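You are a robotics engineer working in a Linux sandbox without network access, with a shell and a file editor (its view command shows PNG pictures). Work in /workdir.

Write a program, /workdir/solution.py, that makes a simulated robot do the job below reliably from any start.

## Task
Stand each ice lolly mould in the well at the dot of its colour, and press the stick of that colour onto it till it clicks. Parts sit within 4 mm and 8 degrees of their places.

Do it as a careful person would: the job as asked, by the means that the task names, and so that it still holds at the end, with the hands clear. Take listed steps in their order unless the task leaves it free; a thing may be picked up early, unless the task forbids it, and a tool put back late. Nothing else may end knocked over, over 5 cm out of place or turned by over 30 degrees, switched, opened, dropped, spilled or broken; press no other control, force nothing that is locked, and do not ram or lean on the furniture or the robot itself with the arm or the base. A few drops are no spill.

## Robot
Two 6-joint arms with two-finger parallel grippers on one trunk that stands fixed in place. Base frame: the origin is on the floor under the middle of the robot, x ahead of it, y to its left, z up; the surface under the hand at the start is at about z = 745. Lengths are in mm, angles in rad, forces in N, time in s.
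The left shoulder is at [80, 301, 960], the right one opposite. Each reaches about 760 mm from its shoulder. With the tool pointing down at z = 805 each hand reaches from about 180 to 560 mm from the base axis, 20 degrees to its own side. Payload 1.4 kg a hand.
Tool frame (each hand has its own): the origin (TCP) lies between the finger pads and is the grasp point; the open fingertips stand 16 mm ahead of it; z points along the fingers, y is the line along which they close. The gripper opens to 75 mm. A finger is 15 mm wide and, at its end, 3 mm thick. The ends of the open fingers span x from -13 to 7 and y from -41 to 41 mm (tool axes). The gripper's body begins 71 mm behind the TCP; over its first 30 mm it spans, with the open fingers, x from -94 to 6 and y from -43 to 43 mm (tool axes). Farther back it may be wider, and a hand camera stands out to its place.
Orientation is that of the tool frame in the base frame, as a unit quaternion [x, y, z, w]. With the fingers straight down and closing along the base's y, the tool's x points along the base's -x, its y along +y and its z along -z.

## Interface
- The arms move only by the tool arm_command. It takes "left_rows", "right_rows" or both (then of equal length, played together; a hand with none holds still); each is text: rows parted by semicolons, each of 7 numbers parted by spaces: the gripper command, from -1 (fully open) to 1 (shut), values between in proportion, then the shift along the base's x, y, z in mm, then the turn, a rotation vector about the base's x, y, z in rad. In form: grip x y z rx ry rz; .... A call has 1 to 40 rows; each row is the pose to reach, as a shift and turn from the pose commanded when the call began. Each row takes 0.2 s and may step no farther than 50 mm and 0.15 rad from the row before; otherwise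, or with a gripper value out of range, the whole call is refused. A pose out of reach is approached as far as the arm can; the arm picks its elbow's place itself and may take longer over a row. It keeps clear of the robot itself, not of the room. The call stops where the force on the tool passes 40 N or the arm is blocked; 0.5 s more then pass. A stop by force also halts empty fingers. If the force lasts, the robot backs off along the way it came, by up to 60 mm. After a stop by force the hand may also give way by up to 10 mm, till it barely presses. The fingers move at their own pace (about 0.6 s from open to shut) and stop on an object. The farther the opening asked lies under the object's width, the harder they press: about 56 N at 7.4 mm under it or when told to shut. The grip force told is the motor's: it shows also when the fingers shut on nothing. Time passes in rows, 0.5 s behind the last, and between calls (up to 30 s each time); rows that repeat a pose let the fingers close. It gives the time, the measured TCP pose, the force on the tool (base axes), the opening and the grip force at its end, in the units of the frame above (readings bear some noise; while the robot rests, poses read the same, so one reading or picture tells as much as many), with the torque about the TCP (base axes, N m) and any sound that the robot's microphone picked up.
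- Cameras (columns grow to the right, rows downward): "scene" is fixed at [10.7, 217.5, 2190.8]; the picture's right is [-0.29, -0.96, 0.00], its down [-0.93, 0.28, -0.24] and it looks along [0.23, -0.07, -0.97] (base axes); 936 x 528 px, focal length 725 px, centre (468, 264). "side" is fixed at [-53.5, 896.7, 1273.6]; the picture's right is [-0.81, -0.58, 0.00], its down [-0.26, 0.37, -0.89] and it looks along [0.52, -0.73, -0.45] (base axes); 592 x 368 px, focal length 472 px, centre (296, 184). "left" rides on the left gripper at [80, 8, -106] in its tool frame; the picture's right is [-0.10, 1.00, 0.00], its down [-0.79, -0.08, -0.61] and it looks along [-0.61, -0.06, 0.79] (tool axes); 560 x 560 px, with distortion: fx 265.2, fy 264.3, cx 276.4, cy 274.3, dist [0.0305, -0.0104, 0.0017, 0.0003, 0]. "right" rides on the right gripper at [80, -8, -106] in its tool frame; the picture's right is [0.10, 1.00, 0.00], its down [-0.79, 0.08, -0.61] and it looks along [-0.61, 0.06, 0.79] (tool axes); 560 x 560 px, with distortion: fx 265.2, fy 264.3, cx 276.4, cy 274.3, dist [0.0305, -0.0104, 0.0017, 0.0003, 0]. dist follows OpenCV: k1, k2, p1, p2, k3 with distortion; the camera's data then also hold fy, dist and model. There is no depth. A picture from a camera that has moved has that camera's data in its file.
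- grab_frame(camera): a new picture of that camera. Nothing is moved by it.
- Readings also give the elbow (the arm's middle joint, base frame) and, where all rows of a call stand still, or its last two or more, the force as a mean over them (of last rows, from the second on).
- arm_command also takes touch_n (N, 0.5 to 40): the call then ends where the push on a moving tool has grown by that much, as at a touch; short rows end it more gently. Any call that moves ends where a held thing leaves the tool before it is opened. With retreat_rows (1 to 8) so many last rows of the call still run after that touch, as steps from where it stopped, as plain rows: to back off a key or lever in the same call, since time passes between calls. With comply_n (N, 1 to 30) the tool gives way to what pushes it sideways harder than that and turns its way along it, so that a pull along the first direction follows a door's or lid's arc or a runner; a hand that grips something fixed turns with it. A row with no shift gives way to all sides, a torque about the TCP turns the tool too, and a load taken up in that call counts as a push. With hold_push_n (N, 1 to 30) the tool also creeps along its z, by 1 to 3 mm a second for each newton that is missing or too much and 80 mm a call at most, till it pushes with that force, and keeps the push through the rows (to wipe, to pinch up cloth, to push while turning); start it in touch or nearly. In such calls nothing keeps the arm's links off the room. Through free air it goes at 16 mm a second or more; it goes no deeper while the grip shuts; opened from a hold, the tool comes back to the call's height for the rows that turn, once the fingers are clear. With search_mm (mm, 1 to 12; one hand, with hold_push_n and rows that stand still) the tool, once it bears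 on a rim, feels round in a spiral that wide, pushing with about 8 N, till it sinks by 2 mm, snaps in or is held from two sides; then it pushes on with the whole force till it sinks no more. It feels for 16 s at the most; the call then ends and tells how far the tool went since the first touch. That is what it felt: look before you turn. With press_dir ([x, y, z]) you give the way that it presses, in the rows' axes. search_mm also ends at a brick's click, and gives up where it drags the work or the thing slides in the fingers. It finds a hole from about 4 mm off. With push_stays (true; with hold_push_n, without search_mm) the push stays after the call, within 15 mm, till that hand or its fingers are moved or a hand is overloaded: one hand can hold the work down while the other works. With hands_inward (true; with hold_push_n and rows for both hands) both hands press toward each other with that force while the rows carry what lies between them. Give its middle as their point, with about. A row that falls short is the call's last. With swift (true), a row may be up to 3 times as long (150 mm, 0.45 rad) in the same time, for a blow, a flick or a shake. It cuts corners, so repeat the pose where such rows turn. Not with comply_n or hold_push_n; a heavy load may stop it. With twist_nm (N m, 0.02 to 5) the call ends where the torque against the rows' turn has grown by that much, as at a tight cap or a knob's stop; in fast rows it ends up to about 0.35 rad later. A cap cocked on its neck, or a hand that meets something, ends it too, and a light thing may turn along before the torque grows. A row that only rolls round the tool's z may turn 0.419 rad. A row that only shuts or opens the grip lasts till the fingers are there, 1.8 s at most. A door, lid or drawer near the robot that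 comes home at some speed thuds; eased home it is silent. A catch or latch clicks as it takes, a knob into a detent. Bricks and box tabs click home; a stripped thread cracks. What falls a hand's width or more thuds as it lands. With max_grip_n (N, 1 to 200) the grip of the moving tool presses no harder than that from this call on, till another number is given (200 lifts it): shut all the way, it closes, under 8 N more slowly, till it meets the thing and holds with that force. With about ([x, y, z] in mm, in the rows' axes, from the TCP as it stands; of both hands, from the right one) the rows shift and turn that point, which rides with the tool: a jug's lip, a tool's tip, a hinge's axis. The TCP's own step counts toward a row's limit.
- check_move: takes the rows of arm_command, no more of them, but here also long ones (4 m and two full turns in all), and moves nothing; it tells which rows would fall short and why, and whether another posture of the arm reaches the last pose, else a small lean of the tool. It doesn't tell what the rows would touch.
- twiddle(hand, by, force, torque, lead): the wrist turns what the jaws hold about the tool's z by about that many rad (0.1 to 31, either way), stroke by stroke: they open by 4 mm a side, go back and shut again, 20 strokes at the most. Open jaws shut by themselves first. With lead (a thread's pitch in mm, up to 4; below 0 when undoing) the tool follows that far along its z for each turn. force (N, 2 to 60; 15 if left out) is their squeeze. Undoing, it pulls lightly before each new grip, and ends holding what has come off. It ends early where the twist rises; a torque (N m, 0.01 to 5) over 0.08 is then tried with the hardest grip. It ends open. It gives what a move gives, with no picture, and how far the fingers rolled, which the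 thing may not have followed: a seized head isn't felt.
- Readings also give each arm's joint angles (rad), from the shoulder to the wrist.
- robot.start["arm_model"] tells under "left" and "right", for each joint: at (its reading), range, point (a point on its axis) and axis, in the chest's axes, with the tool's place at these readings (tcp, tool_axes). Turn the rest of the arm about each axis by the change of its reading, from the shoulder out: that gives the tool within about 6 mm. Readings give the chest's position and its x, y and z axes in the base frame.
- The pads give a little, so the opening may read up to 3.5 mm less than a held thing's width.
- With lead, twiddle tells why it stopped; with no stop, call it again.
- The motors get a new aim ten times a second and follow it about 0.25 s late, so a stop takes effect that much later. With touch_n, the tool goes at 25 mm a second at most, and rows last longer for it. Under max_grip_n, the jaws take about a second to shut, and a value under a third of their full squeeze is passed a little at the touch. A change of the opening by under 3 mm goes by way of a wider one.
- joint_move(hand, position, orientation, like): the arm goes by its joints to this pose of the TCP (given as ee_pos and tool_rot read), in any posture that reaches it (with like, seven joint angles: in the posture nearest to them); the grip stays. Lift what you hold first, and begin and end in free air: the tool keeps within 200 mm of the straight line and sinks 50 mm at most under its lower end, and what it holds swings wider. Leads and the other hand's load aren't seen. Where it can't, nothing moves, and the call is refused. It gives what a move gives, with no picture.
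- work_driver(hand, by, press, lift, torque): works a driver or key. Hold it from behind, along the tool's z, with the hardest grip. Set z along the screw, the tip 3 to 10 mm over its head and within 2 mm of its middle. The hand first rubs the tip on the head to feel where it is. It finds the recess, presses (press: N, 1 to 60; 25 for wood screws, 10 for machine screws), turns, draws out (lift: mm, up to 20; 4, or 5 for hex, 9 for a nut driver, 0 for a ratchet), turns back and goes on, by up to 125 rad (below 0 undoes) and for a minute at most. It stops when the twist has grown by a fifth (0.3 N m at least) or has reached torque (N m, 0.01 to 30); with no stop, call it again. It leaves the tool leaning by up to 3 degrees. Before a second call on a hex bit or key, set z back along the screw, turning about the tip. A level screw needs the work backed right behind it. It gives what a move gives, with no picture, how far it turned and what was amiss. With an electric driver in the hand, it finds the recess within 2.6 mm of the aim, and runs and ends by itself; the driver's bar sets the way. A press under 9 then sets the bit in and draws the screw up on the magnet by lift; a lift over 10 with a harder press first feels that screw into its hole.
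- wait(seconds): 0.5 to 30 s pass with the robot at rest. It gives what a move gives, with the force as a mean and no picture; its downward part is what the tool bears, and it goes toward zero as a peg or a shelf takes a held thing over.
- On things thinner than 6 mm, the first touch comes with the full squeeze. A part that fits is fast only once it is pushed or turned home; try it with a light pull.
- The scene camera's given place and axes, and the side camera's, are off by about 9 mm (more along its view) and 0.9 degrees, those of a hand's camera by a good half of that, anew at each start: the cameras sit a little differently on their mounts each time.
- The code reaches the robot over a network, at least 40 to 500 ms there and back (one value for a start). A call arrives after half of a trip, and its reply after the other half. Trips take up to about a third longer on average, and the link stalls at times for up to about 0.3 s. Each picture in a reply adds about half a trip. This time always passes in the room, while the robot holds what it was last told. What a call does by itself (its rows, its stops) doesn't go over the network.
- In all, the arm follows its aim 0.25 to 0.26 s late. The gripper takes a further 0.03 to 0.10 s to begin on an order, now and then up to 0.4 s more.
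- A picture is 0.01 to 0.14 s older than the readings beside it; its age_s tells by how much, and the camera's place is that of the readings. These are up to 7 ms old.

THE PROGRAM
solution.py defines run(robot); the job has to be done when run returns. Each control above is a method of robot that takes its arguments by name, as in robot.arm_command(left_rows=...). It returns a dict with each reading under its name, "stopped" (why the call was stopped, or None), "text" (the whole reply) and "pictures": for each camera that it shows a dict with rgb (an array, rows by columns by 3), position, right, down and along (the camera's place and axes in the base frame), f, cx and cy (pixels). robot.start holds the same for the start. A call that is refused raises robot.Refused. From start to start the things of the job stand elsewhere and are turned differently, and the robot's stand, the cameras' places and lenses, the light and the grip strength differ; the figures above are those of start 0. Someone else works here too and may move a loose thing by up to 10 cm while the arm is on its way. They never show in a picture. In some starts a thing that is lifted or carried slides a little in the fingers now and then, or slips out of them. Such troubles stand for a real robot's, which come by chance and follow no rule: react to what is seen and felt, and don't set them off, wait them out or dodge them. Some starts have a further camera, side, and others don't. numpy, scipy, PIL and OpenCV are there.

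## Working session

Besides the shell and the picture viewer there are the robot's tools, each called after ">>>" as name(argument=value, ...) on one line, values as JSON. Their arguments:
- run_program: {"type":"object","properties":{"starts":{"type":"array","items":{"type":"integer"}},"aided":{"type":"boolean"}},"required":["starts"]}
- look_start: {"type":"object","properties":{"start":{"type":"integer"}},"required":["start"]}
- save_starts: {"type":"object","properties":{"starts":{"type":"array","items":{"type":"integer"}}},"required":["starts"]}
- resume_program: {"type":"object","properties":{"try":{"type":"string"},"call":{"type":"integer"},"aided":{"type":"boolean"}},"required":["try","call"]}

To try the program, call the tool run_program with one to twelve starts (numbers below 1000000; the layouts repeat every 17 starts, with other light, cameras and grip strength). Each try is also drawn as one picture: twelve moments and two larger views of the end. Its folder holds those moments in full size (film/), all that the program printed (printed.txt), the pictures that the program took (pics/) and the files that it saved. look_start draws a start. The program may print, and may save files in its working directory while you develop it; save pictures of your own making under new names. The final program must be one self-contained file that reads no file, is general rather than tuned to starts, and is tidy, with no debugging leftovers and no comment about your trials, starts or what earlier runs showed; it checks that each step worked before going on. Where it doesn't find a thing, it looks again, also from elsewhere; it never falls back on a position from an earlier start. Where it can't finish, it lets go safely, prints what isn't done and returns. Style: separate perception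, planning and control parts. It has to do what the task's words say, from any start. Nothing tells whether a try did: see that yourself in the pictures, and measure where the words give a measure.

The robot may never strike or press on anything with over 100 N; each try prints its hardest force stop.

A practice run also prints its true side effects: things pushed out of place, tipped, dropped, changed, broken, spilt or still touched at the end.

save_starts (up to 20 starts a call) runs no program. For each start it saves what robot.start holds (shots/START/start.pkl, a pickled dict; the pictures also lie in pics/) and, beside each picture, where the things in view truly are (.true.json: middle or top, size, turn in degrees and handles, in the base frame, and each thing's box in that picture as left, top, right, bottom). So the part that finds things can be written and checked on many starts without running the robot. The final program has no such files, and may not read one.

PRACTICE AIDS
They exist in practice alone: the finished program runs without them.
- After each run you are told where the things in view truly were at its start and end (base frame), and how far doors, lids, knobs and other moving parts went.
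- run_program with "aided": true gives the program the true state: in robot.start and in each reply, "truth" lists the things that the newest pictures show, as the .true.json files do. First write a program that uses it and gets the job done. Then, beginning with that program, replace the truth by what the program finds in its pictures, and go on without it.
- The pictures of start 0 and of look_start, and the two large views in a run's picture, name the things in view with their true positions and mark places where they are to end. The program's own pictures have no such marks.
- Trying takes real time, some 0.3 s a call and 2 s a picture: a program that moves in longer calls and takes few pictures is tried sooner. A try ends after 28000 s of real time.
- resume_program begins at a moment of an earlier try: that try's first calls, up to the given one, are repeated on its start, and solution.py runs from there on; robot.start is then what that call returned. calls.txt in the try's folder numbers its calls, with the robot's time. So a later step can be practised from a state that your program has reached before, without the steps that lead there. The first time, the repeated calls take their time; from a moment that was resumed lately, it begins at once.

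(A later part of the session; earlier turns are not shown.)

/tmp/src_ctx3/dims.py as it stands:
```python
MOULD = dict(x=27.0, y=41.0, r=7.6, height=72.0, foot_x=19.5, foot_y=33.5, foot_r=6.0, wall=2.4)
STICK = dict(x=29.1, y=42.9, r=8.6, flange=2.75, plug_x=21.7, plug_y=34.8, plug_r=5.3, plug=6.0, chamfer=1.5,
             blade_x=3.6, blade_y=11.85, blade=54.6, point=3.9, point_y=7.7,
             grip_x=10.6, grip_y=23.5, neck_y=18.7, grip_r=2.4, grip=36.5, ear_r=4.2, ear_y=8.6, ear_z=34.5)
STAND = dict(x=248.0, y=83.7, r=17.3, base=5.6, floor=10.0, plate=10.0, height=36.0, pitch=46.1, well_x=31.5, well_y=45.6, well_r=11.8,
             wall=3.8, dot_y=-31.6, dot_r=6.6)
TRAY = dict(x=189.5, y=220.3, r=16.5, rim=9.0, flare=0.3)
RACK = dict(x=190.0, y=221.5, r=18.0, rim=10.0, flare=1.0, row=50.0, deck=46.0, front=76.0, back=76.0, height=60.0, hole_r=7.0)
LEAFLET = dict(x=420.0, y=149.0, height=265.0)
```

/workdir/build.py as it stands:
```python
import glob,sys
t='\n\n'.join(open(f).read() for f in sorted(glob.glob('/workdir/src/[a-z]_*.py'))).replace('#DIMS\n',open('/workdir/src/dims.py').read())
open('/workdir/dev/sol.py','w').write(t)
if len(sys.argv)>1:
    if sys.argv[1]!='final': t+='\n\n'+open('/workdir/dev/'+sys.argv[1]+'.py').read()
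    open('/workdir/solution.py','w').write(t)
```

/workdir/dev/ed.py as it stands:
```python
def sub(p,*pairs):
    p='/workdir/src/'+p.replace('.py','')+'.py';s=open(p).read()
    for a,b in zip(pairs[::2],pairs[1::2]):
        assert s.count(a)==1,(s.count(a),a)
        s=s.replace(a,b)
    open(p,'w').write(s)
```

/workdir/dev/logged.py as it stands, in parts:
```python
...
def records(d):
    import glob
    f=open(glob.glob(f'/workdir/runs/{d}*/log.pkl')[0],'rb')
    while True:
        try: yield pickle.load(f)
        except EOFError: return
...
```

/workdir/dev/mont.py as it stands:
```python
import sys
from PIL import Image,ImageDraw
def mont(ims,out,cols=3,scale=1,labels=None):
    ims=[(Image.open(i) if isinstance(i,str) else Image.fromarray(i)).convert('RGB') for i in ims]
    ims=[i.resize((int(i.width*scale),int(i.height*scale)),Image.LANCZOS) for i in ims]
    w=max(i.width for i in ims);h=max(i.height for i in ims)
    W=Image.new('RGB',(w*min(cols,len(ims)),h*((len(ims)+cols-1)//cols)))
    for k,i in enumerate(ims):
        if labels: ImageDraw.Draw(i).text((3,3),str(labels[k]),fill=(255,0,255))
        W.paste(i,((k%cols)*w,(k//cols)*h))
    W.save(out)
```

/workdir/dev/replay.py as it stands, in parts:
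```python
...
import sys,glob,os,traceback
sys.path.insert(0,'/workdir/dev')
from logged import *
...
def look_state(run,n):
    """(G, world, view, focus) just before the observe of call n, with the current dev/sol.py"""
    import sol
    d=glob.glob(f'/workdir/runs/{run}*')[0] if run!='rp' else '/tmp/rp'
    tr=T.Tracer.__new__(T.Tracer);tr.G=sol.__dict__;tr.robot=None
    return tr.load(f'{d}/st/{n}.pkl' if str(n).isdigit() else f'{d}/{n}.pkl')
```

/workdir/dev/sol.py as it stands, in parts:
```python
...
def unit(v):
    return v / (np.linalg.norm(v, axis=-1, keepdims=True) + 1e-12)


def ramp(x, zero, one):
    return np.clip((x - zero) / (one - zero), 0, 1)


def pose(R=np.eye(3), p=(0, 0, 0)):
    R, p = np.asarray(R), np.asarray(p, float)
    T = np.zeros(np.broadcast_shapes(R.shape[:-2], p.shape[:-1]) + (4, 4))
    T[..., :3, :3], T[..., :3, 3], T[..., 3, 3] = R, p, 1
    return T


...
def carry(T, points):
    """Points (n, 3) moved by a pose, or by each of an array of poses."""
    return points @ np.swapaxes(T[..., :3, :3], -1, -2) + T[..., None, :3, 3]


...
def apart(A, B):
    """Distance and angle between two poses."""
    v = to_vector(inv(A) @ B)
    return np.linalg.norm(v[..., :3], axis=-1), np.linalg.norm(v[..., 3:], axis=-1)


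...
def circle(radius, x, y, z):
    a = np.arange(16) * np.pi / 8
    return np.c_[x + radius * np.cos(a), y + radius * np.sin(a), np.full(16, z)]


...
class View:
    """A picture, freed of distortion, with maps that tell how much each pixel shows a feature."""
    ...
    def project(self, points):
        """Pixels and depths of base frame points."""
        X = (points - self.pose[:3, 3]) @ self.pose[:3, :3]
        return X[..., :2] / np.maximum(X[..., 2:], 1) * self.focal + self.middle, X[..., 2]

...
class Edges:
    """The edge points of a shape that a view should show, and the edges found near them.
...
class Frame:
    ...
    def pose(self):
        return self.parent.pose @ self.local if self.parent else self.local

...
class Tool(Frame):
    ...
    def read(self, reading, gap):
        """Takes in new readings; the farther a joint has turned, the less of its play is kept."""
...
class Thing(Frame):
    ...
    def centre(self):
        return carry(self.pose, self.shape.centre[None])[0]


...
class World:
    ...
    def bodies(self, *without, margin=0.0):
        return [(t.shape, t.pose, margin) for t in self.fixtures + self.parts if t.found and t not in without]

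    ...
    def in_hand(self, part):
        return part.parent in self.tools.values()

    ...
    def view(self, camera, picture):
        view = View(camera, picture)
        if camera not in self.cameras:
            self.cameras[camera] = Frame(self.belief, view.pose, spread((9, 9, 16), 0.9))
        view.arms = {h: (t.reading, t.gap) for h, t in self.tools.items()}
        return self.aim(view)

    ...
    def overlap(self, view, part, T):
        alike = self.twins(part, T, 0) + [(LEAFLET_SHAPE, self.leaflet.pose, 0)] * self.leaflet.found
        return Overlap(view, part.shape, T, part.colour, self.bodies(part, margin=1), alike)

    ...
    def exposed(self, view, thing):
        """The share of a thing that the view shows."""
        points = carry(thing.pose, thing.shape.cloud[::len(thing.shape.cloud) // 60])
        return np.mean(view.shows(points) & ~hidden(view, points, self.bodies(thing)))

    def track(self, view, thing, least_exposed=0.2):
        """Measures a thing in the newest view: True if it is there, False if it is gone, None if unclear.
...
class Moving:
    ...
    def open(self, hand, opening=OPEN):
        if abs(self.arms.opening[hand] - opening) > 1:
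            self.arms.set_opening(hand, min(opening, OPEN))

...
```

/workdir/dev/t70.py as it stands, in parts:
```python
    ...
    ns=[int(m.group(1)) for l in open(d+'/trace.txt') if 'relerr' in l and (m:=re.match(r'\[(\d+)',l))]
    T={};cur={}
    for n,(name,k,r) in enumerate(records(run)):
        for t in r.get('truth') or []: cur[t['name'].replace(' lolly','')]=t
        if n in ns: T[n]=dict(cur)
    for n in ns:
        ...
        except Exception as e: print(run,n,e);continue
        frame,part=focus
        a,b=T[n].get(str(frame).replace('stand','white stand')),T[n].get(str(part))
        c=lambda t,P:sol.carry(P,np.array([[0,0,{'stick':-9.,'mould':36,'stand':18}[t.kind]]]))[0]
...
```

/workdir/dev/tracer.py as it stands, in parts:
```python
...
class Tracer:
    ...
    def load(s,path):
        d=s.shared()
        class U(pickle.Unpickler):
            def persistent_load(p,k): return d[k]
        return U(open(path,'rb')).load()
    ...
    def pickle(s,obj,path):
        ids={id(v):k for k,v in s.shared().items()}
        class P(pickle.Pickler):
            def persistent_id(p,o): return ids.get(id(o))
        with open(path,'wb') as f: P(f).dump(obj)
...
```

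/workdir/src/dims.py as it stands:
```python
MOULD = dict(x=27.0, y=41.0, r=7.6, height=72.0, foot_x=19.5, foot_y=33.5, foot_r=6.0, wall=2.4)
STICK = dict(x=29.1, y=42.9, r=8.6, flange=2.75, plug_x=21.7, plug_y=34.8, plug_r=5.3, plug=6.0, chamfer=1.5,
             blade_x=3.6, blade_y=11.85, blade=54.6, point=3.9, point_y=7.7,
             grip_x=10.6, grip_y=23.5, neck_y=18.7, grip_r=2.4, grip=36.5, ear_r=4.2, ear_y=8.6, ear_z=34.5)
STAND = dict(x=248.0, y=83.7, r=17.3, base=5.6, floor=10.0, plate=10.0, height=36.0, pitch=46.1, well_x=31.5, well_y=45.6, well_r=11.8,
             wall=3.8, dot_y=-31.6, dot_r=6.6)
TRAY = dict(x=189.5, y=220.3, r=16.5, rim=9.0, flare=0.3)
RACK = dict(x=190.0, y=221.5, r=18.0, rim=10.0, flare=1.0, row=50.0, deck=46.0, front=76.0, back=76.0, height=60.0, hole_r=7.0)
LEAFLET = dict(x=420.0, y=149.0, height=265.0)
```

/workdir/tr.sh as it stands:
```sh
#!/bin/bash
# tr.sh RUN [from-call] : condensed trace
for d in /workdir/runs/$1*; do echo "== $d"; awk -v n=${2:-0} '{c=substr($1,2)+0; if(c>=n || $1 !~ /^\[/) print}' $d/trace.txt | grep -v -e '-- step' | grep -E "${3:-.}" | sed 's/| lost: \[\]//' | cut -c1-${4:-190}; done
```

View /workdir/v/a.png

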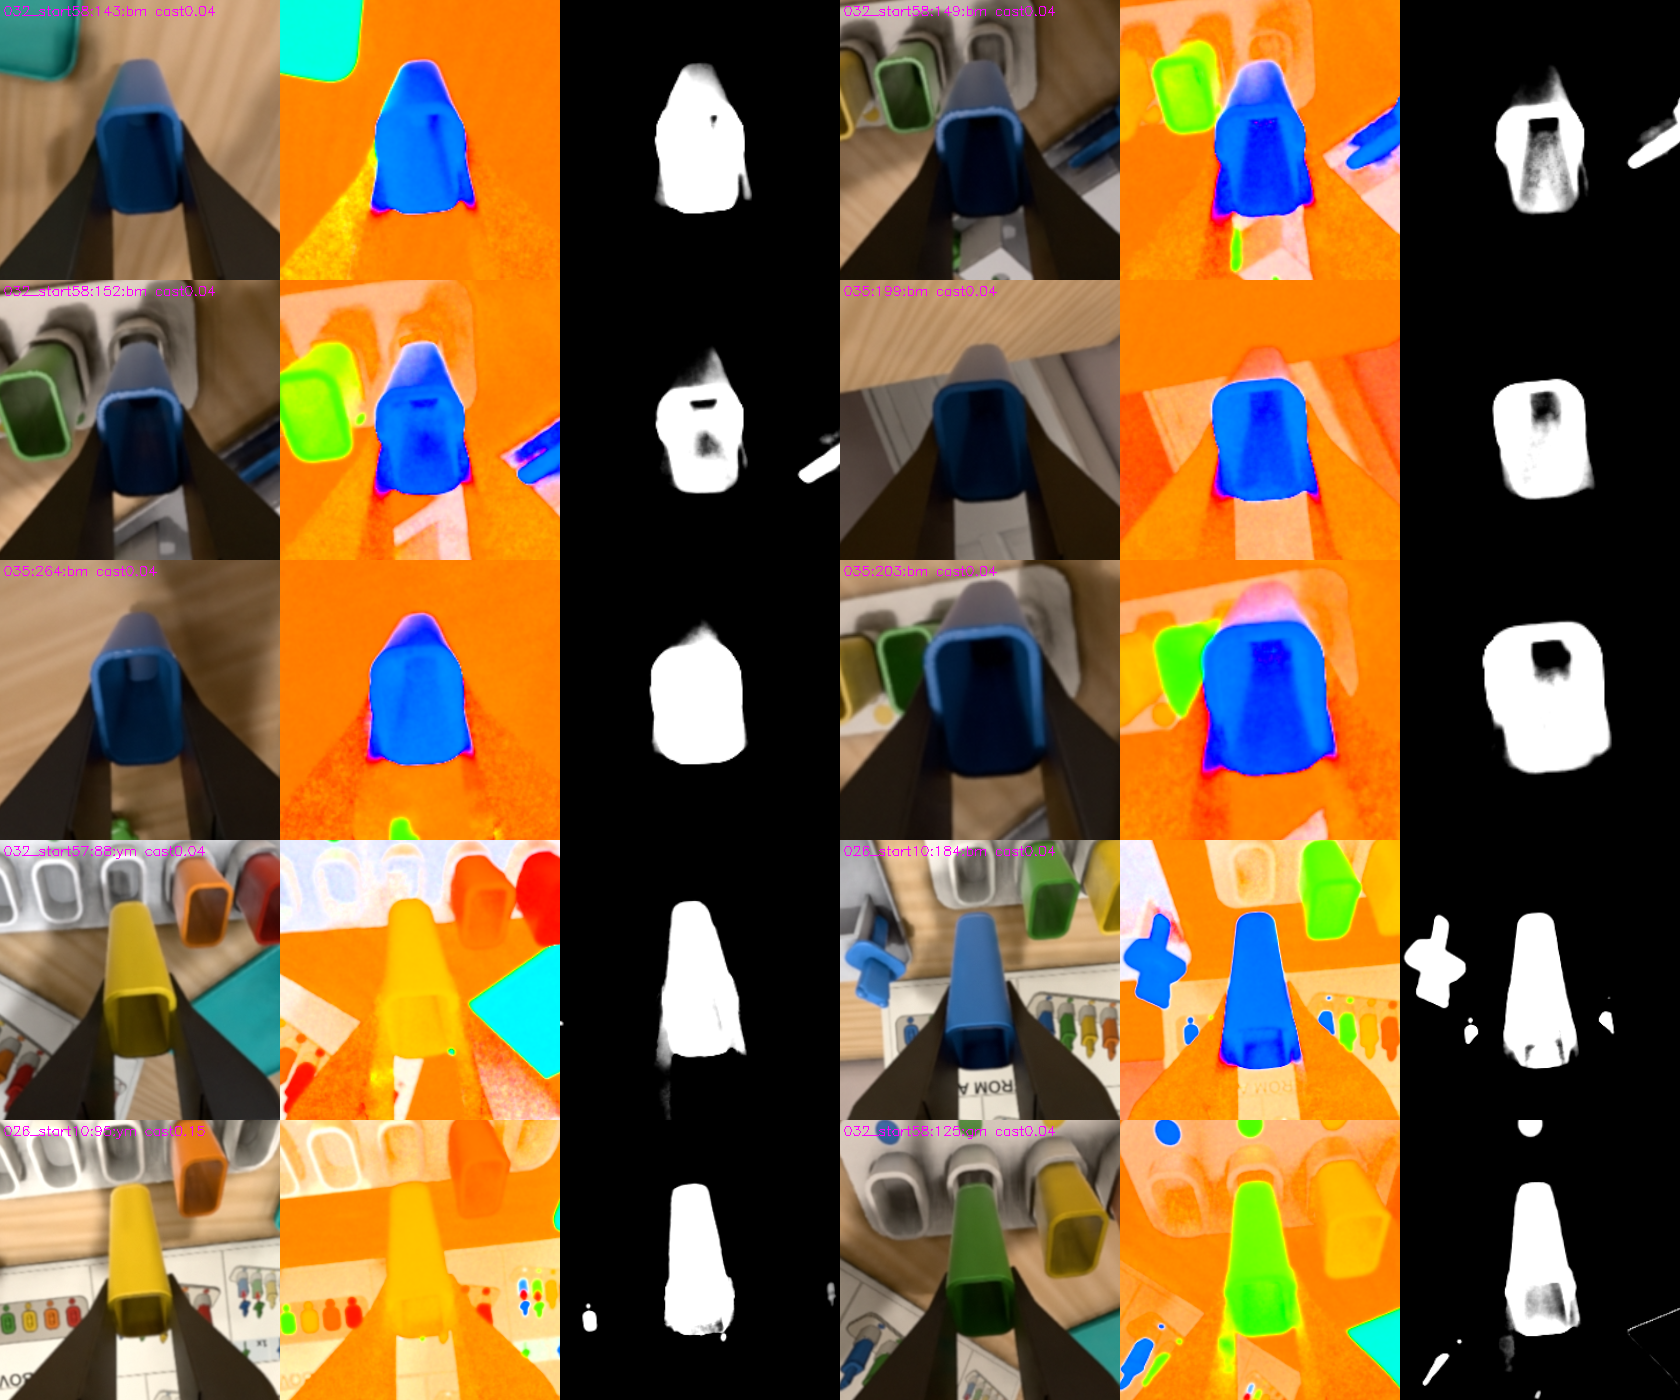

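```bash
cd /workdir && export OMP_NUM_THREADS=1 OPENBLAS_NUM_THREADS=1 && python3 build.py && cat > dev/t73.py <<'EOF'
"""held blue mould in own camera, with a cool term of several strengths"""
import sys,glob,re,os
sys.path.insert(0,'/workdir/dev')
import numpy as np,cv2,sol
from replay import look_state
from mont import mont
comp=sol.View.compute;P=[0,0,0]
def compute(v,name):
    f=comp(v,name)
    if name=='blue' and P[0]:
        r,_,b=cv2.split(v.smooth);f=np.maximum(f,P[0]*sol.ramp((b-r)/(b+r+20),P[1],P[2]))
    return f
sol.View.compute=compute
ims=[]
for a in sys.argv[1:]:
    run,n=a.split(':');line=a
    for par in((0,0,0),(.4,-.2,.05),(.5,-.25,.05),(.6,-.25,.05)):
        P[:]=par;w,v,focus=look_state(run,n);t=w.moulds['blue']
        for f in focus[:-1]: w.track(v,f,.1)
        fits=[];ag=w.agrees
        def agrees(view,th,fit,cov):
            r=ag(view,th,fit,cov);fits.append('s%.2f f%.2f'%(fit.support,w.overlap(view,th,fit.pose).filled));return r
        w.agrees=agrees;before=t.local;seen=w.track(v,t,.1);mm,an=sol.apart(before,t.local)
        line+=' | %s %s %.1fmm %.1fd'%(seen,','.join(fits),mm,np.degrees(an))
        px=v.project(sol.carry(t.pose,t.shape.corners))[0]
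        if not par[0]: mid=(px.min(0)+px.max(0))/2;half=max(np.ptp(px,axis=0).max()*.85,35);z=100/half
        M=np.array([[z,0,100-z*mid[0]],[0,z,100-z*mid[1]]]);im=cv2.warpAffine((255*(v.rgb/255.)**.8).astype(np.uint8),M,(200,200),flags=cv2.INTER_CUBIC)
        for p in sol.Edges(v,t.shape,t.pose,t.colour,w.bodies(t)).pixels: cv2.circle(im,tuple(((p*z+M[:,2])*8).astype(int)),5,(255,255,255),-1,cv2.LINE_AA,3)
        cv2.putText(im,f'{a[-12:]} {seen}',(3,12),0,.4,(255,0,255),1);ims.append(im)
    print(line)
mont(ims,'/workdir/v/a.png',8)
EOF
rm -f v/a.png; python3 dev/t73.py 032_start58:143 032_start58:149 032_start58:152 033:149 033:152 034:149 034:152 035:199 035:264 035:305 035:308 026_start10:184
```

```text
032_start58:143 | True s0.74 f0.98 0.9mm 1.3d | True s0.71 f0.99 1.4mm 0.7d | True s0.71 f0.99 1.5mm 0.6d | True s0.75 f1.00 1.5mm 0.6d
032_start58:149 | None s0.44 f0.83,s0.48 f0.83 0.0mm 0.0d | True s0.54 f0.94 3.6mm 2.5d | True s0.53 f0.97 3.2mm 2.2d | None s0.40 f0.99,s0.46 f0.99 0.0mm 0.0d
032_start58:152 | True s0.50 f0.89 2.9mm 2.0d | None s0.43 f0.94,s0.53 f0.95 0.0mm 0.0d | None s0.40 f0.97,s0.49 f0.96 0.0mm 0.0d | None s0.44 f1.00,s0.47 f0.97 0.0mm 0.0d
033:149 | True s0.47 f0.85 0.2mm 0.1d | None s0.38 f0.94,s0.53 f0.95 0.0mm 0.0d | None s0.37 f0.97,s0.56 f0.97 0.0mm 0.0d | None s0.40 f0.99,s0.58 f0.99 0.0mm 0.0d
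033:152 | True s0.49 f0.89 2.3mm 1.6d | None s0.39 f0.94,s0.44 f0.94 0.0mm 0.0d | None s0.41 f0.97,s0.45 f0.97 0.0mm 0.0d | None s0.44 f1.00,s0.47 f1.00 0.0mm 0.0d
034:149 | True s0.46 f0.86 0.8mm 0.5d | None s0.41 f0.95,s0.53 f0.97 0.0mm 0.0d | None s0.39 f0.97,s0.53 f0.98 0.0mm 0.0d | None s0.40 f0.99,s0.48 f0.99 0.0mm 0.0d
034:152 | True s0.52 f0.89 3.7mm 2.6d | True s0.47 f0.94 0.1mm 0.0d | True s0.47 f0.97 0.1mm 0.0d | True s0.47 f0.99 0.1mm 0.0d
035:199 | True s0.39 f0.86,s0.65 f1.00 21.8mm 16.4d | None s0.38 f0.91,s0.58 f0.97 0.0mm 0.0d | None s0.38 f0.93,s0.60 f0.98 0.0mm 0.0d | True s0.38 f0.93,s0.61 f0.98 20.0mm 15.2d
035:264 | True s0.62 f0.95 2.9mm 4.5d | True s0.64 f0.96 3.7mm 5.3d | True s0.64 f0.96 4.0mm 5.5d | True s0.63 f0.97 2.0mm 3.9d
035:305 | True s0.54 f0.89 2.2mm 1.8d | True s0.53 f0.96 0.6mm 0.4d | True s0.55 f0.97 0.8mm 0.5d | True s0.58 f0.97 1.0mm 0.6d
035:308 | True s0.55 f1.00 10.3mm 7.4d | True s0.52 f1.00 8.0mm 5.6d | True s0.53 f1.00 9.5mm 6.7d | True s0.53 f1.00 9.1mm 6.3d
026_start10:184 | True s0.56 f1.00 4.4mm 3.2d | True s0.58 f1.00 4.8mm 3.3d | True s0.59 f1.00 5.1mm 3.3d | True s0.58 f1.00 4.7mm 3.2d
```

View /workdir/v/a.png

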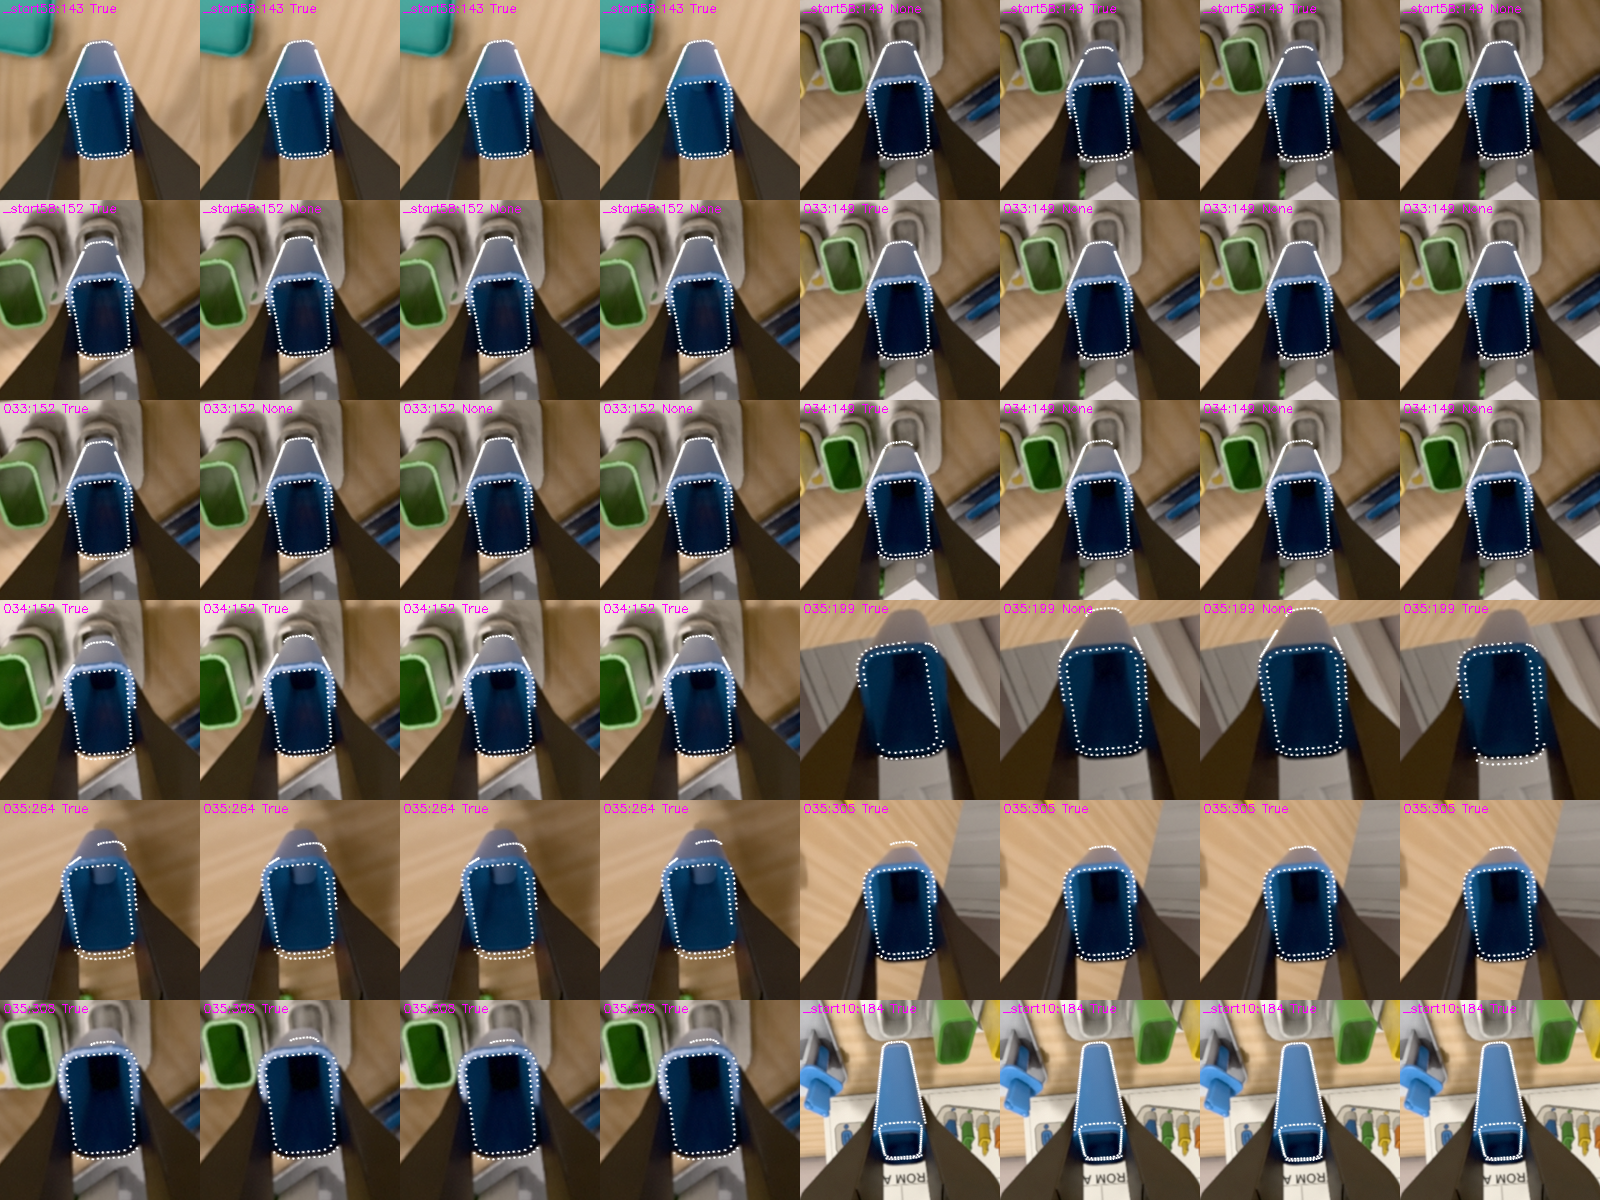

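```bash
cd /workdir && export OMP_NUM_THREADS=1 OPENBLAS_NUM_THREADS=1 && python3 - <<'EOF'
import sys; sys.path.insert(0,'dev')
from ed import sub
sub('e_world',
'''NUDGE = {''','''CLEAR_OUTLINE = 0.7
NUDGE = {''',
'''        camera, exposed = self.cameras[view.camera], self.exposed(view, thing)
''','''        camera, exposed, held = self.cameras[view.camera], self.exposed(view, thing), self.in_hand(thing)
''',
'''0.3) if self.in_hand(thing) else NUDGE''','''0.3) if held else NUDGE''',
'''(not extra.any() or fit.support > 0.6):''','''(not extra.any() or fit.support > (CLEAR_OUTLINE if held else 0.6)):''',
'''np.exp(30 * max(0, 0.68 - fit.support) * self.in_hand(thing))''','''np.exp(60 * max(0, CLEAR_OUTLINE - fit.support)) if held else 1''',
'''        part.sure = rating > 0.98
''','''        part.sure = rating > 0.98 and (len(views) > 1 or fit.support > CLEAR_OUTLINE)
''')
EOF
echo "(0,0)" > dev/variant; python3 build.py w_58; grep -n "^19[6-9] \|^200 " runs/035_start58/calls.txt; tail -3 runs/035_start58/calls.txt; ls runs/035_start58/*.pkl; echo 035:199 > dev/resume
```

```text
196:196 451.6 s arm_command
197:197 453.8 s arm_command
198:198 457.9 s arm_command
199:199 458.1 s grab_frame
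200:200 463.4 s arm_command
356 732.8 s arm_command
357 736.7 s arm_command
358 743.4 s arm_command
runs/035_start58/ck143.pkl
runs/035_start58/ck147.pkl
runs/035_start58/ck158.pkl
runs/035_start58/ck170.pkl
runs/035_start58/ck185.pkl
runs/035_start58/ck199.pkl
runs/035_start58/ck207.pkl
runs/035_start58/ck208.pkl
runs/035_start58/ck214.pkl
runs/035_start58/ck215.pkl
runs/035_start58/ck260.pkl
runs/035_start58/ck266.pkl
runs/035_start58/ck276.pkl
runs/035_start58/ck291.pkl
runs/035_start58/ck305.pkl
runs/035_start58/ck355.pkl
runs/035_start58/log.pkl
```

>>> resume_program(try="035_start58", call=199, aided=true)

```text
start 58: the program ran to its end; ended at 676 s after 113 calls; force stops 0; side effects: none; picture: runs/036_start58/film.png
truly, at the start (base frame, mm): white lolly stand middle [484.0, 258.0, 763.0], turned -35.0 degrees; red lolly mould middle [562.0, 581.0, 785.0], turned -126.0 degrees; orange lolly mould middle [487.0, 586.0, 785.0], turned -166.0 degrees; yellow lolly mould middle [561.0, 506.0, 785.0], turned -88.0 degrees; green lolly mould middle [461.0, 478.0, 785.0], turned -81.0 degrees; blue lolly mould middle [360.0, 609.0, 781.0], turned -164.0 degrees; red lolly stick middle [372.0, 86.0, 762.0], turned -85.0 degrees; orange lolly stick middle [718.0, -156.0, 762.0], turned -70.0 degrees; yellow lolly stick middle [508.0, -99.0, 758.0], turned -105.0 degrees; green lolly stick middle [426.0, 84.0, 764.0], turned -86.0 degrees; blue lolly stick middle [601.0, 105.0, 769.0], turned 107.0 degrees; teal tray middle [511.0, 535.0, 751.0], turned -90.0 degrees
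truly, at the end (base frame, mm): white lolly stand middle [484.0, 258.0, 763.0], turned -35.0 degrees; red lolly mould middle [408.0, 310.0, 791.0], turned -33.0 degrees; orange lolly mould middle [446.0, 284.0, 791.0], turned 148.0 degrees; yellow lolly mould middle [484.0, 258.0, 791.0], turned -32.0 degrees; green lolly mould middle [522.0, 232.0, 791.0], turned -33.0 degrees; blue lolly mould middle [560.0, 205.0, 791.0], turned 145.0 degrees; red lolly stick middle [372.0, 86.0, 762.0], turned -85.0 degrees; orange lolly stick middle [718.0, -156.0, 762.0], turned -70.0 degrees; yellow lolly stick middle [508.0, -99.0, 758.0], turned -105.0 degrees; green lolly stick middle [426.0, 84.0, 764.0], turned -86.0 degrees; blue lolly stick middle [601.0, 105.0, 769.0], turned 107.0 degrees; teal tray middle [511.0, 535.0, 751.0], turned -90.0 degrees
Trouble: the blue mould slipped out of the fingers
Trouble: the blue mould doesn't go into its well
Not done: red stick, orange stick, yellow stick, green stick, blue stick
```

```bash
cd /workdir && ./tr.sh 036 0 . 170
```

```text
== /workdir/runs/036_start58
[199 t458 r0] resumed ('/workdir/runs/035_start58/ck199.pkl', 199)
[199 t458 r0] SEAT blue mould left tooltilt 26
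[201 t465 r8] TROUBLE the blue mould slipped out of the fingers
[201 t465 r8] SEARCH blue mould
[204 t474 r20]   look scene  
[205 t474 r22]   look side  
[205 t474 r23]   vantage left[444.8 327.6 882.3]
[208 t482 r30]   look left blue mould:True 0.9mm 0.5d 
[208 t482 r30]   vantage left[465.9 521.4 815.4]
[211 t490 r40]   look left blue mould:True 2.2mm 1.0d 
[211 t490 r41]   found blue mould True at [574. 383. 756.] tilt 88 true [578.0, 383.0, 757.0] tilt 88
[211 t490 r45] EASING blue mould
[211 t490 r46]   easing False
[211 t490 r46] PICK blue mould left h1 ah12 mis-0/0 sp14 c11.4 total 11.4 least 1.5 tooltilt 12 at [574. 383. 756.] tilt 88 true [578.0, 383.0, 757.0] tilt 88
[213 t501 r57]   look left blue mould:True 0.7mm 0.6d 
[213 t501 r57]   adjusted h1 ah12 mis-0/-1 sp15 c1.6
[215 t504 r62]   look left blue mould:True 0.4mm 0.2d 
[216 t505 r64]   settle 3.4->1.8 in 1
[218 t507 r67]   look left blue mould:True 0.7mm 0.2d 
[221 t512 r72]   settle 3.0->1.6 in 3
[222 t513 r75]   took gap 39.7 of 41.0 F [-1.3  0.4  0.8]
[223 t513 r76]   look left blue mould:True 1.1mm 1.0d 
[223 t513 r76]   lift 0.0
[225 t516 r84]   look left blue mould:True 0.5mm 0.4d 
[225 t516 r85] HANDOVER blue mould from left h2 ah4 mis0/-0 sp20 c1.2 cost 9.9
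[228 t527 r107]   look right blue mould:True 3.6mm 0.7d 
[230 t529 r112]   look right blue mould:True 1.5mm 0.5d 
[231 t532 r115]   settle 1.3->1.3 in 0
[232 t533 r117]   took gap 22.6 of 23.0 F [ 0.4 -0.8  1.2]
[236 t542 r129]   look right blue mould:True 2.0mm 2.2d 
[236 t542 r129] HANDOVER blue mould from right h0 ah7 mis-0/0 sp20 c1.8 cost 5.3
[240 t553 r143]   look left blue mould:True 1.0mm 1.3d 
[242 t555 r147]   look left blue mould:True 0.6mm 0.6d 
[244 t559 r151]   settle 4.2->1.1 in 1
[245 t560 r153]   took gap 25.6 of 27.0 F [ 0.  -0.5 -0.2]
[249 t568 r172]   look left blue mould:True 0.0mm 0.0d 
[249 t568 r172] SEAT blue mould left tooltilt 16
[250 t574 r181]   vantage right[ 585.8 -137.5  926.5]
[253 t583 r196]   look left stand:True 4.5mm 0.5d; blue mould:True 9.5mm 7.1d; relerr [-2.1 -3.2 -1.3] 
[254 t583 r200]   look right stand:True 0.5mm 0.1d; blue mould:True 5.9mm 4.1d; relerr [ 0.6 -3.   0.5] 
[255 t586 r203]    glide F [-0.6  1.2 -0.2] off [ 2.6 32.9  0.4]
[256 t586 r205]   look left stand:True 1.2mm 0.2d; blue mould:True 2.5mm 2.1d; relerr [ 0.3 -5.1 -0. ] 
[257 t586 r207]   look right stand:True 0.1mm 0.1d; blue mould:True 3.0mm 0.5d; relerr [ 1.1 -4.7  2.7] 
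[258 t589 r209]   settle 5.6->1.8 in 1
[259 t590 r212]    glide F [-0.9 -1.5  3.4] off [ 3.4 27.3  1.1]
[260 t592 r213]    glide F [ 0.1  0.4 -0.8] off [ 2.6 33.   0.6]
[261 t592 r215]   look left stand:True 0.4mm 0.1d; blue mould:True 0.6mm 0.7d; relerr [ 0.5 -4.8  2.3] 
[262 t592 r217]   look right stand:True 0.1mm 0.1d; blue mould:True 0.9mm 0.3d; relerr [ 0.8 -4.8  3. ] 
[263 t594 r219]   settle 3.1->1.7 in 1
[264 t596 r222]    glide F [-1.1 -0.4  3.5] off [ 2.  29.4  1.7]
[265 t597 r224]    glide F [ 0.3  0.2 -1.1] off [ 4.  31.8  0.9]
[266 t597 r226]   look left stand:True 0.2mm 0.1d; blue mould:True 0.7mm 0.5d; relerr [ 1.2 -4.9  2.9] 
[267 t597 r228]   look right stand:True 0.3mm 0.0d; blue mould:True 0.5mm 0.3d; relerr [ 1.3 -4.8  3.6] 
[271 t604 r234]   settle 6.1->1.1 in 4
[272 t605 r236]    glide F [-2.7 -0.2  3.9] off [ 5.3 27.9  1.3]
[273 t606 r237]    glide F [ 0.9  0.3 -1. ] off [ 0.6 30.9  0.6]
[274 t606 r239]   look left stand:True 1.1mm 0.1d; blue mould:True 0.9mm 0.6d; relerr [ 1.3 -5.7  2.9] 
[275 t606 r241]   look right stand:True 0.5mm 0.1d; blue mould:True 0.7mm 0.3d; relerr [ 1.5 -5.6  3.7] 
[276 t609 r243]   settle 3.6->0.7 in 1
[277 t610 r245]    glide F [-1.2 -1.2  5.5] off [ 2.2 30.   2.2]
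[278 t612 r247]    glide F [-1.7  0.8  0.2] off [ 3.2 33.2  0.5]
[279 t612 r248]   look left stand:True 0.8mm 0.1d; blue mould:True 0.7mm 0.2d; relerr [ 0.7 -5.4  2.3] 
[280 t612 r250]   look right stand:True 0.3mm 0.0d; blue mould:True 1.2mm 0.3d; relerr [ 0.8 -5.3  3.2] 
[282 t615 r254]   settle 4.1->1.6 in 2
[283 t617 r256]    glide F [ 0.3 -2.   6.1] off [ 2.4 30.1  1.5]
[284 t618 r258]    glide F [-1.4  0.1 -0.6] off [ 2.4 34.5  0.7]
[285 t618 r260]   look left stand:True 0.3mm 0.1d; blue mould:True 0.8mm 0.4d; relerr [ 1.  -5.2  3.3] 
[286 t618 r262]   look right stand:True 0.0mm 0.0d; blue mould:True 0.6mm 0.3d; relerr [ 1.1 -5.2  3.9] 
[289 t624 r266]   settle 5.3->2.2 in 3
[290 t626 r269]    glide F [-1.5 -0.8  3.1] off [ 4.2 27.6  1.5]
[291 t627 r271]    glide F [ 0.1  0.4 -1.2] off [ 2.5 45.9  0.8]
[291 t627 r271] TROUBLE the blue mould doesn't go into its well
[291 t627 r271] SEAT blue mould left tooltilt 24
[294 t638 r286]   vantage right[201.3 140.1 958.5]
[296 t645 r298]   look left stand:True 0.4mm 0.1d; blue mould:True 0.8mm 0.4d; relerr [ 1.4 -5.2  3.3] 
[297 t645 r300]   look right stand:True 3.7mm 0.5d; blue mould:True 13.3mm 10.1d; relerr [3.3 0.5 0.1] 
[298 t648 r305]    glide F [ 1.2  0.1 -0.3] off [ 1.1 34.   0.3]
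[299 t648 r307]   look left stand:True 0.3mm 0.1d; blue mould:True 6.8mm 5.0d; relerr [ 0.7 -2.2  0.3] 
[300 t648 r310]   look right stand:True 0.2mm 0.1d; blue mould:True 3.6mm 2.0d; relerr [ 1.7 -0.1 -0.2] 
[303 t653 r317]   settle 3.5->1.3 in 3
[304 t654 r319]    glide F [ 2.2 -0.3 -0.3] off [ 1.1 14.1  0.3]
[305 t656 r322]    glide F [-0.4 -0.6  1.1] off [0.7 0.2 0.1]
[308 t659 r327]   look left stand:True 0.5mm 0.1d; blue mould:True 0.4mm 0.7d 
[309 t659 r329]   look right stand:True 0.2mm 0.1d; blue mould:True 0.4mm 0.5d 
[309 t659 r329]   HOME blue mould [ 0.5 -0.   0.9] true [560.0, 205.0, 791.0] tilt 0
[312 t676 r339] END cpu 22 rss 292 ['red stick', 'orange stick', 'yellow stick', 'green stick', 'blue stick']
```

```bash
cd /workdir && export OMP_NUM_THREADS=1 OPENBLAS_NUM_THREADS=1 && cat dev/rd.py; python3 - <<'EOF'
import sys
sys.path.insert(0,'/workdir/dev')
from logged import records
import numpy as np
for run,a,b in(('036',0,3),('035',0,5),('035',56,58),('035',118,124),('033',0,4)):
    for n,(name,k,r) in enumerate(records(run)):
        if a<=n<=b and isinstance(r,dict):
            rows=[np.array([x.split() for x in v.split(';')],float) for kk,v in k.items() if 'rows' in kk]
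            print(run,n,name,[kk for kk in k],[len(x) for x in rows],r.get('time_s'),r.get('left_ee_pos'),r.get('left_finger_gap'),r.get('left_grip_force'),r.get('left_ft_force'),r.get('stopped'),r.get('heard'))
        if n>b: break
EOF
rm -f v/a.png; python3 ovz.py 036 249:bm 253:bm 254:bm 256:bm 261:bm 297:bm 299:bm 300:bm
```

```text
import sys
sys.path.insert(0,'/workdir/dev')
from logged import records
run,a,b=sys.argv[1],int(sys.argv[2]),int(sys.argv[3])
for n,(name,k,r) in enumerate(records(run)):
    if a<=n<=b and name=='arm_command':
        h='left' if 'left_rows' in k else 'right';rows=k[h+'_rows'].split(';')
        print(n,h,len(rows),'last',' '.join('%.2f'%float(x) for x in rows[-1].split()),'| pos',r[h+'_ee_pos'],'F',r[h+'_ft_force'],'T',r[h+'_torque'],'gap',r[h+'_finger_gap'],r.get('stopped'),r.get('heard') or '')
    if n>b: break
036 0 start [] [] 458.6 [284.5, -58.3, 916.3] 0.0 45.9 [-0.5, -0.2, -0.5] None None
036 1 arm_command ['left_rows'] [21] 464.3 [559.6, 206.1, 912.4] 0.0 45.7 [-1.7, 1.0, -0.4] None None
036 2 arm_command ['left_rows'] [1] 465.4 [560.1, 206.1, 912.9] 11.6 0.0 [-2.3, 1.0, -0.8] None None
036 3 arm_command ['left_rows'] [21] 470.3 [362.6, 518.0, 989.1] 11.6 0.1 [0.2, 0.5, 0.2] None None
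035 0 start [] [] 330.1 [357.7, 612.3, 884.6] 25.4 59.6 [0.1, 0.4, -0.3] None None
035 1 arm_command ['left_rows'] [21] 335.8 [473.0, 472.4, 1017.1] 25.4 60.5 [0.7, 0.8, -0.2] None None
035 2 arm_command ['left_rows'] [21] 340.7 [558.1, 241.1, 943.4] 0.0 45.7 [-0.7, 0.1, 0.5] None thud
035 3 arm_command ['left_rows'] [4] 341.5 [558.1, 240.1, 939.8] 0.0 46.0 [0.0, 0.8, -0.1] stopped in row 1 (left hand): the held thing left the tool; the commanded pose is now the measured one None
035 4 arm_command ['left_rows'] [1] 342.6 [558.1, 240.6, 939.8] 12.1 0.0 [0.2, 0.6, 0.0] None None
035 5 arm_command ['left_rows'] [21] 347.5 [336.0, 529.6, 1008.1] 12.1 0.1 [0.7, 0.1, 0.4] None None
035 56 grab_frame ['camera'] [] None None None None None None None
035 57 arm_command ['left_rows'] [21] 463.4 [559.6, 206.6, 911.9] 24.7 60.2 [-2.9, 1.8, -0.1] None None
035 58 arm_command ['right_rows'] [21] 468.5 [559.9, 206.8, 912.0] 24.7 59.7 [-2.1, 0.1, 0.0] None None
035 118 arm_command ['right_rows'] [21] 561.5 [556.8, 213.6, 859.7] 24.7 60.0 [-1.8, 0.2, -0.6] None None
035 119 arm_command ['right_rows'] [15] 565.1 [557.0, 214.0, 860.5] 24.7 60.1 [0.4, -1.0, -0.8] None None
035 120 arm_command ['left_rows'] [29] 572.3 [291.8, 196.4, 853.0] 24.7 59.7 [-0.2, 0.7, 0.9] None None
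035 121 grab_frame ['camera'] [] None None None None None None None
035 122 arm_command ['left_rows'] [8] 574.9 [289.8, 201.8, 835.0] 0.1 43.4 [0.6, -0.3, 2.7] stopped in row 8 (left hand): the held thing left the tool; the commanded pose is now the measured one None
035 123 arm_command ['left_rows'] [1] 575.9 [292.4, 200.8, 833.5] 12.0 0.1 [-0.1, 0.0, 1.3] None None
035 124 arm_command ['left_rows'] [18] 580.2 [190.6, 540.0, 1007.7] 12.0 0.0 [0.1, 0.6, -1.0] None None
033 0 start [] [] 330.1 [357.7, 612.4, 884.7] 25.4 59.9 [-0.4, -0.9, -1.1] None None
033 1 arm_command ['left_rows'] [21] 335.7 [472.8, 473.2, 1016.5] 25.4 60.6 [0.5, 0.2, -0.7] None None
033 2 arm_command ['left_rows'] [21] 340.6 [556.6, 241.1, 939.1] 25.4 59.8 [0.1, -0.6, 0.3] None None
033 3 arm_command ['left_rows'] [4] 342.0 [555.5, 206.9, 912.7] 25.4 60.2 [-1.0, 0.5, -0.6] None None
033 4 arm_command ['right_rows'] [21] 347.2 [555.3, 206.6, 911.3] 25.4 60.1 [-0.8, 0.5, 0.0] None None
```

View /workdir/v/a.png

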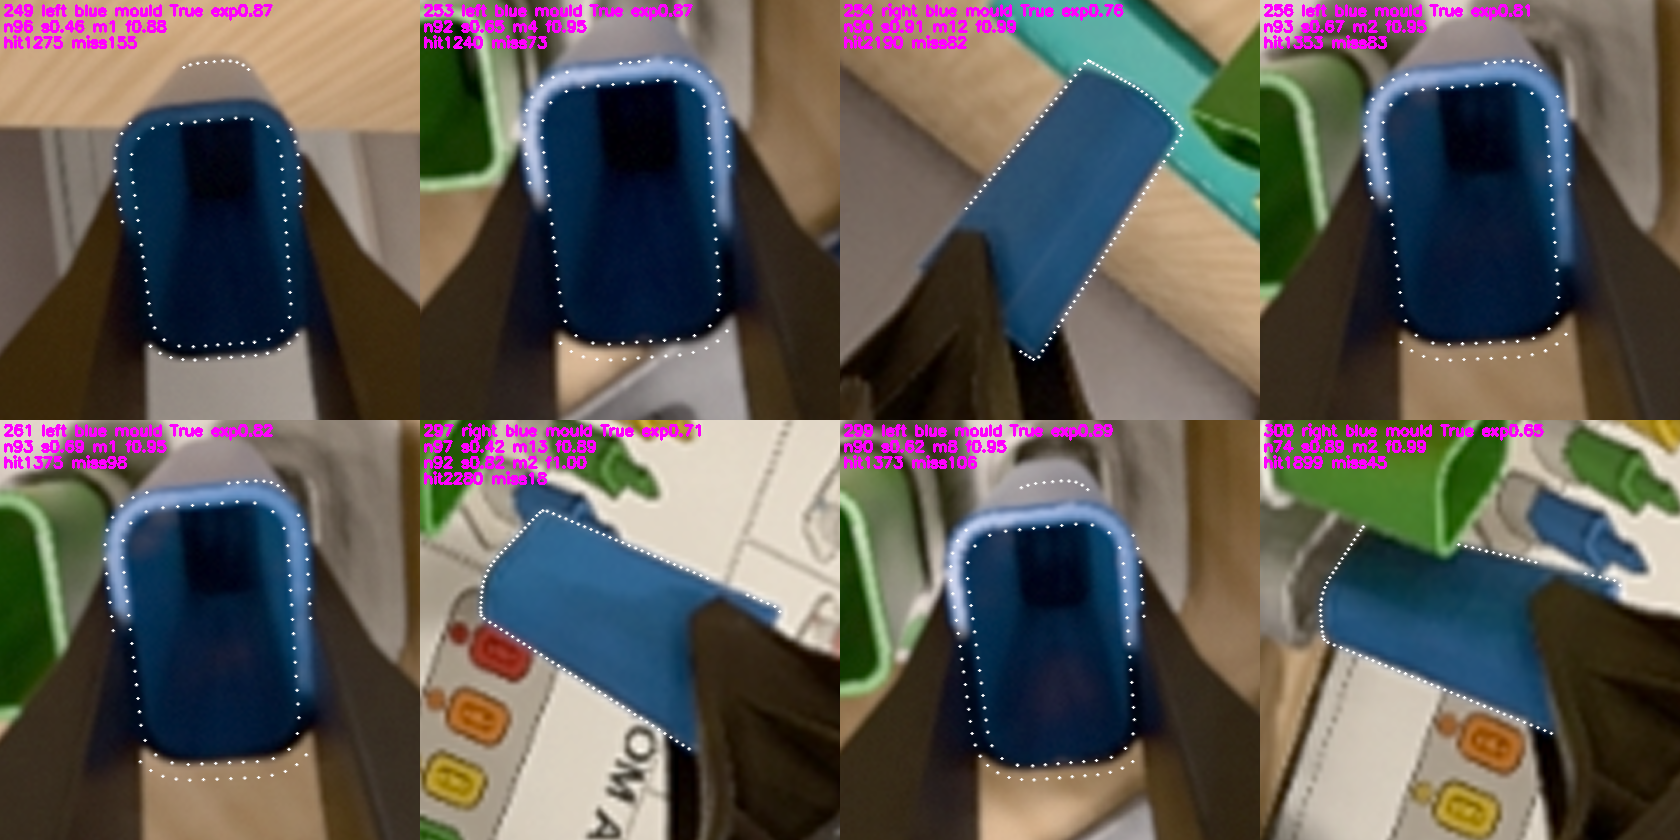

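```bash
cd /workdir && export OMP_NUM_THREADS=1 OPENBLAS_NUM_THREADS=1 && python3 - <<'EOF'
s=open('dev/t70.py').read()
s=s.replace("w.overlap(view,th,fit.pose).filled))","w.overlap(view,th,fit.pose).filled,ang(th.pose),ang(fit.pose)))")
s=s.replace("        fits=[];ag","        ang=lambda P:np.degrees(np.arccos(sol.unit(v.pose[:3,3]-sol.carry(P,part.shape.centre[None])[0])@P[:3,2]))\n        fits=[];ag")
s=s.replace("frame,part=focus","frame,part=focus\n        if part.kind!='mould' or part.parent is not w.tools[v.camera]: continue")
open('dev/t70.py','w').write(s)
EOF
(python3 dev/t70.py /tmp/f1.pkl runs/032_* runs/030_* runs/03[3-6]* > /tmp/f1.txt 2>&1 &); python3 dev/t70.py /tmp/f2.pkl runs/025_* runs/026_* >/dev/null; sleep 25; tail -1 /tmp/f1.txt; python3 - <<'EOF'
import pickle,numpy as np
D=[d for d in pickle.load(open('/tmp/f1.pkl','rb'))+pickle.load(open('/tmp/f2.pkl','rb')) if d['fits']]
for name,R in(('58 blue',[d for d in D if '58' in d['run'] and 'blue' in d['part']]),('others',[d for d in D if not('58' in d['run'] and 'blue' in d['part'])])):
    print(name)
    for lo in range(0,70,4):
        S=[d for d in R if lo<=d['fits'][-1][5]<lo+4]
        if S: print('  fit angle %d-%d n=%d support %.2f..%.2f..%.2f  fit-prior angle %.1f (worst %.1f)'%(lo,lo+4,len(S),*np.percentile([d['fits'][-1][1] for d in S],[0,50,100]),np.mean([d['fits'][-1][5]-d['fits'][-1][4] for d in S]),min(d['fits'][-1][5]-d['fits'][-1][4] for d in S)))
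EOF
```

```text
KeyError: 149
58 blueTraceback (most recent call last):
  File "<stdin>", line 6, in <module>
IndexError: tuple index out of range
```

```bash
cd /workdir && export OMP_NUM_THREADS=1 OPENBLAS_NUM_THREADS=1 && sed -i 's/        if n in ns: T\[n\]=dict(cur)/        if n+n0 in ns: T[n+n0]=dict(cur)/; s/    T={};cur={}/    T={};cur={};n0=int(re.match(r"\\[(\\d+)",open(d+"\/trace.txt").readline()).group(1))/' dev/t70.py && python3 dev/t70.py /tmp/f1.pkl runs/032_* runs/030_* runs/03[3-6]* | tail -1; python3 - <<'EOF'
import pickle,numpy as np
D=[d for d in pickle.load(open('/tmp/f1.pkl','rb'))+pickle.load(open('/tmp/f2.pkl','rb')) if d['fits']]
for name,R in(('58 blue',[d for d in D if '58' in d['run'] and 'blue' in d['part']]),('others',[d for d in D if not('58' in d['run'] and 'blue' in d['part'])])):
    print(name)
    for lo in range(0,90,4):
        S=[d for d in R if lo<=d['fits'][-1][5]<lo+4]
        if S: print('  fit angle %d-%d n=%d support %.2f..%.2f..%.2f  fit-prior angle %.1f (worst %.1f)'%(lo,lo+4,len(S),*np.percentile([d['fits'][-1][1] for d in S],[0,50,100]),np.mean([d['fits'][-1][5]-d['fits'][-1][4] for d in S]),min(d['fits'][-1][5]-d['fits'][-1][4] for d in S)))
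EOF
```

```text
036_start58 176
58 blue
  fit angle 8-12 n=12 support 0.55..0.69..0.71  fit-prior angle -3.1 (worst -9.7)
  fit angle 12-16 n=6 support 0.62..0.64..0.66  fit-prior angle -2.0 (worst -6.4)
  fit angle 16-20 n=73 support 0.46..0.52..0.67  fit-prior angle -1.0 (worst -5.5)
  fit angle 20-24 n=6 support 0.47..0.50..0.61  fit-prior angle -1.2 (worst -3.7)
others
  fit angle 24-28 n=4 support 0.74..0.78..0.85  fit-prior angle -0.1 (worst -0.4)
  fit angle 36-40 n=27 support 0.65..0.75..0.83  fit-prior angle 0.1 (worst -0.6)
  fit angle 40-44 n=47 support 0.67..0.76..0.86  fit-prior angle 0.1 (worst -0.6)
  fit angle 44-48 n=51 support 0.56..0.76..0.83  fit-prior angle -0.0 (worst -3.3)
  fit angle 48-52 n=35 support 0.49..0.76..0.84  fit-prior angle 0.0 (worst -1.6)
  fit angle 52-56 n=17 support 0.71..0.77..0.80  fit-prior angle 0.0 (worst -0.7)
  fit angle 56-60 n=4 support 0.74..0.76..0.79  fit-prior angle 0.2 (worst 0.1)
  fit angle 60-64 n=12 support 0.71..0.78..0.83  fit-prior angle 0.1 (worst -0.5)
  fit angle 76-80 n=6 support 0.80..0.84..0.92  fit-prior angle -0.1 (worst -2.2)
  fit angle 80-84 n=2 support 0.87..0.88..0.88  fit-prior angle -0.5 (worst -0.9)
```

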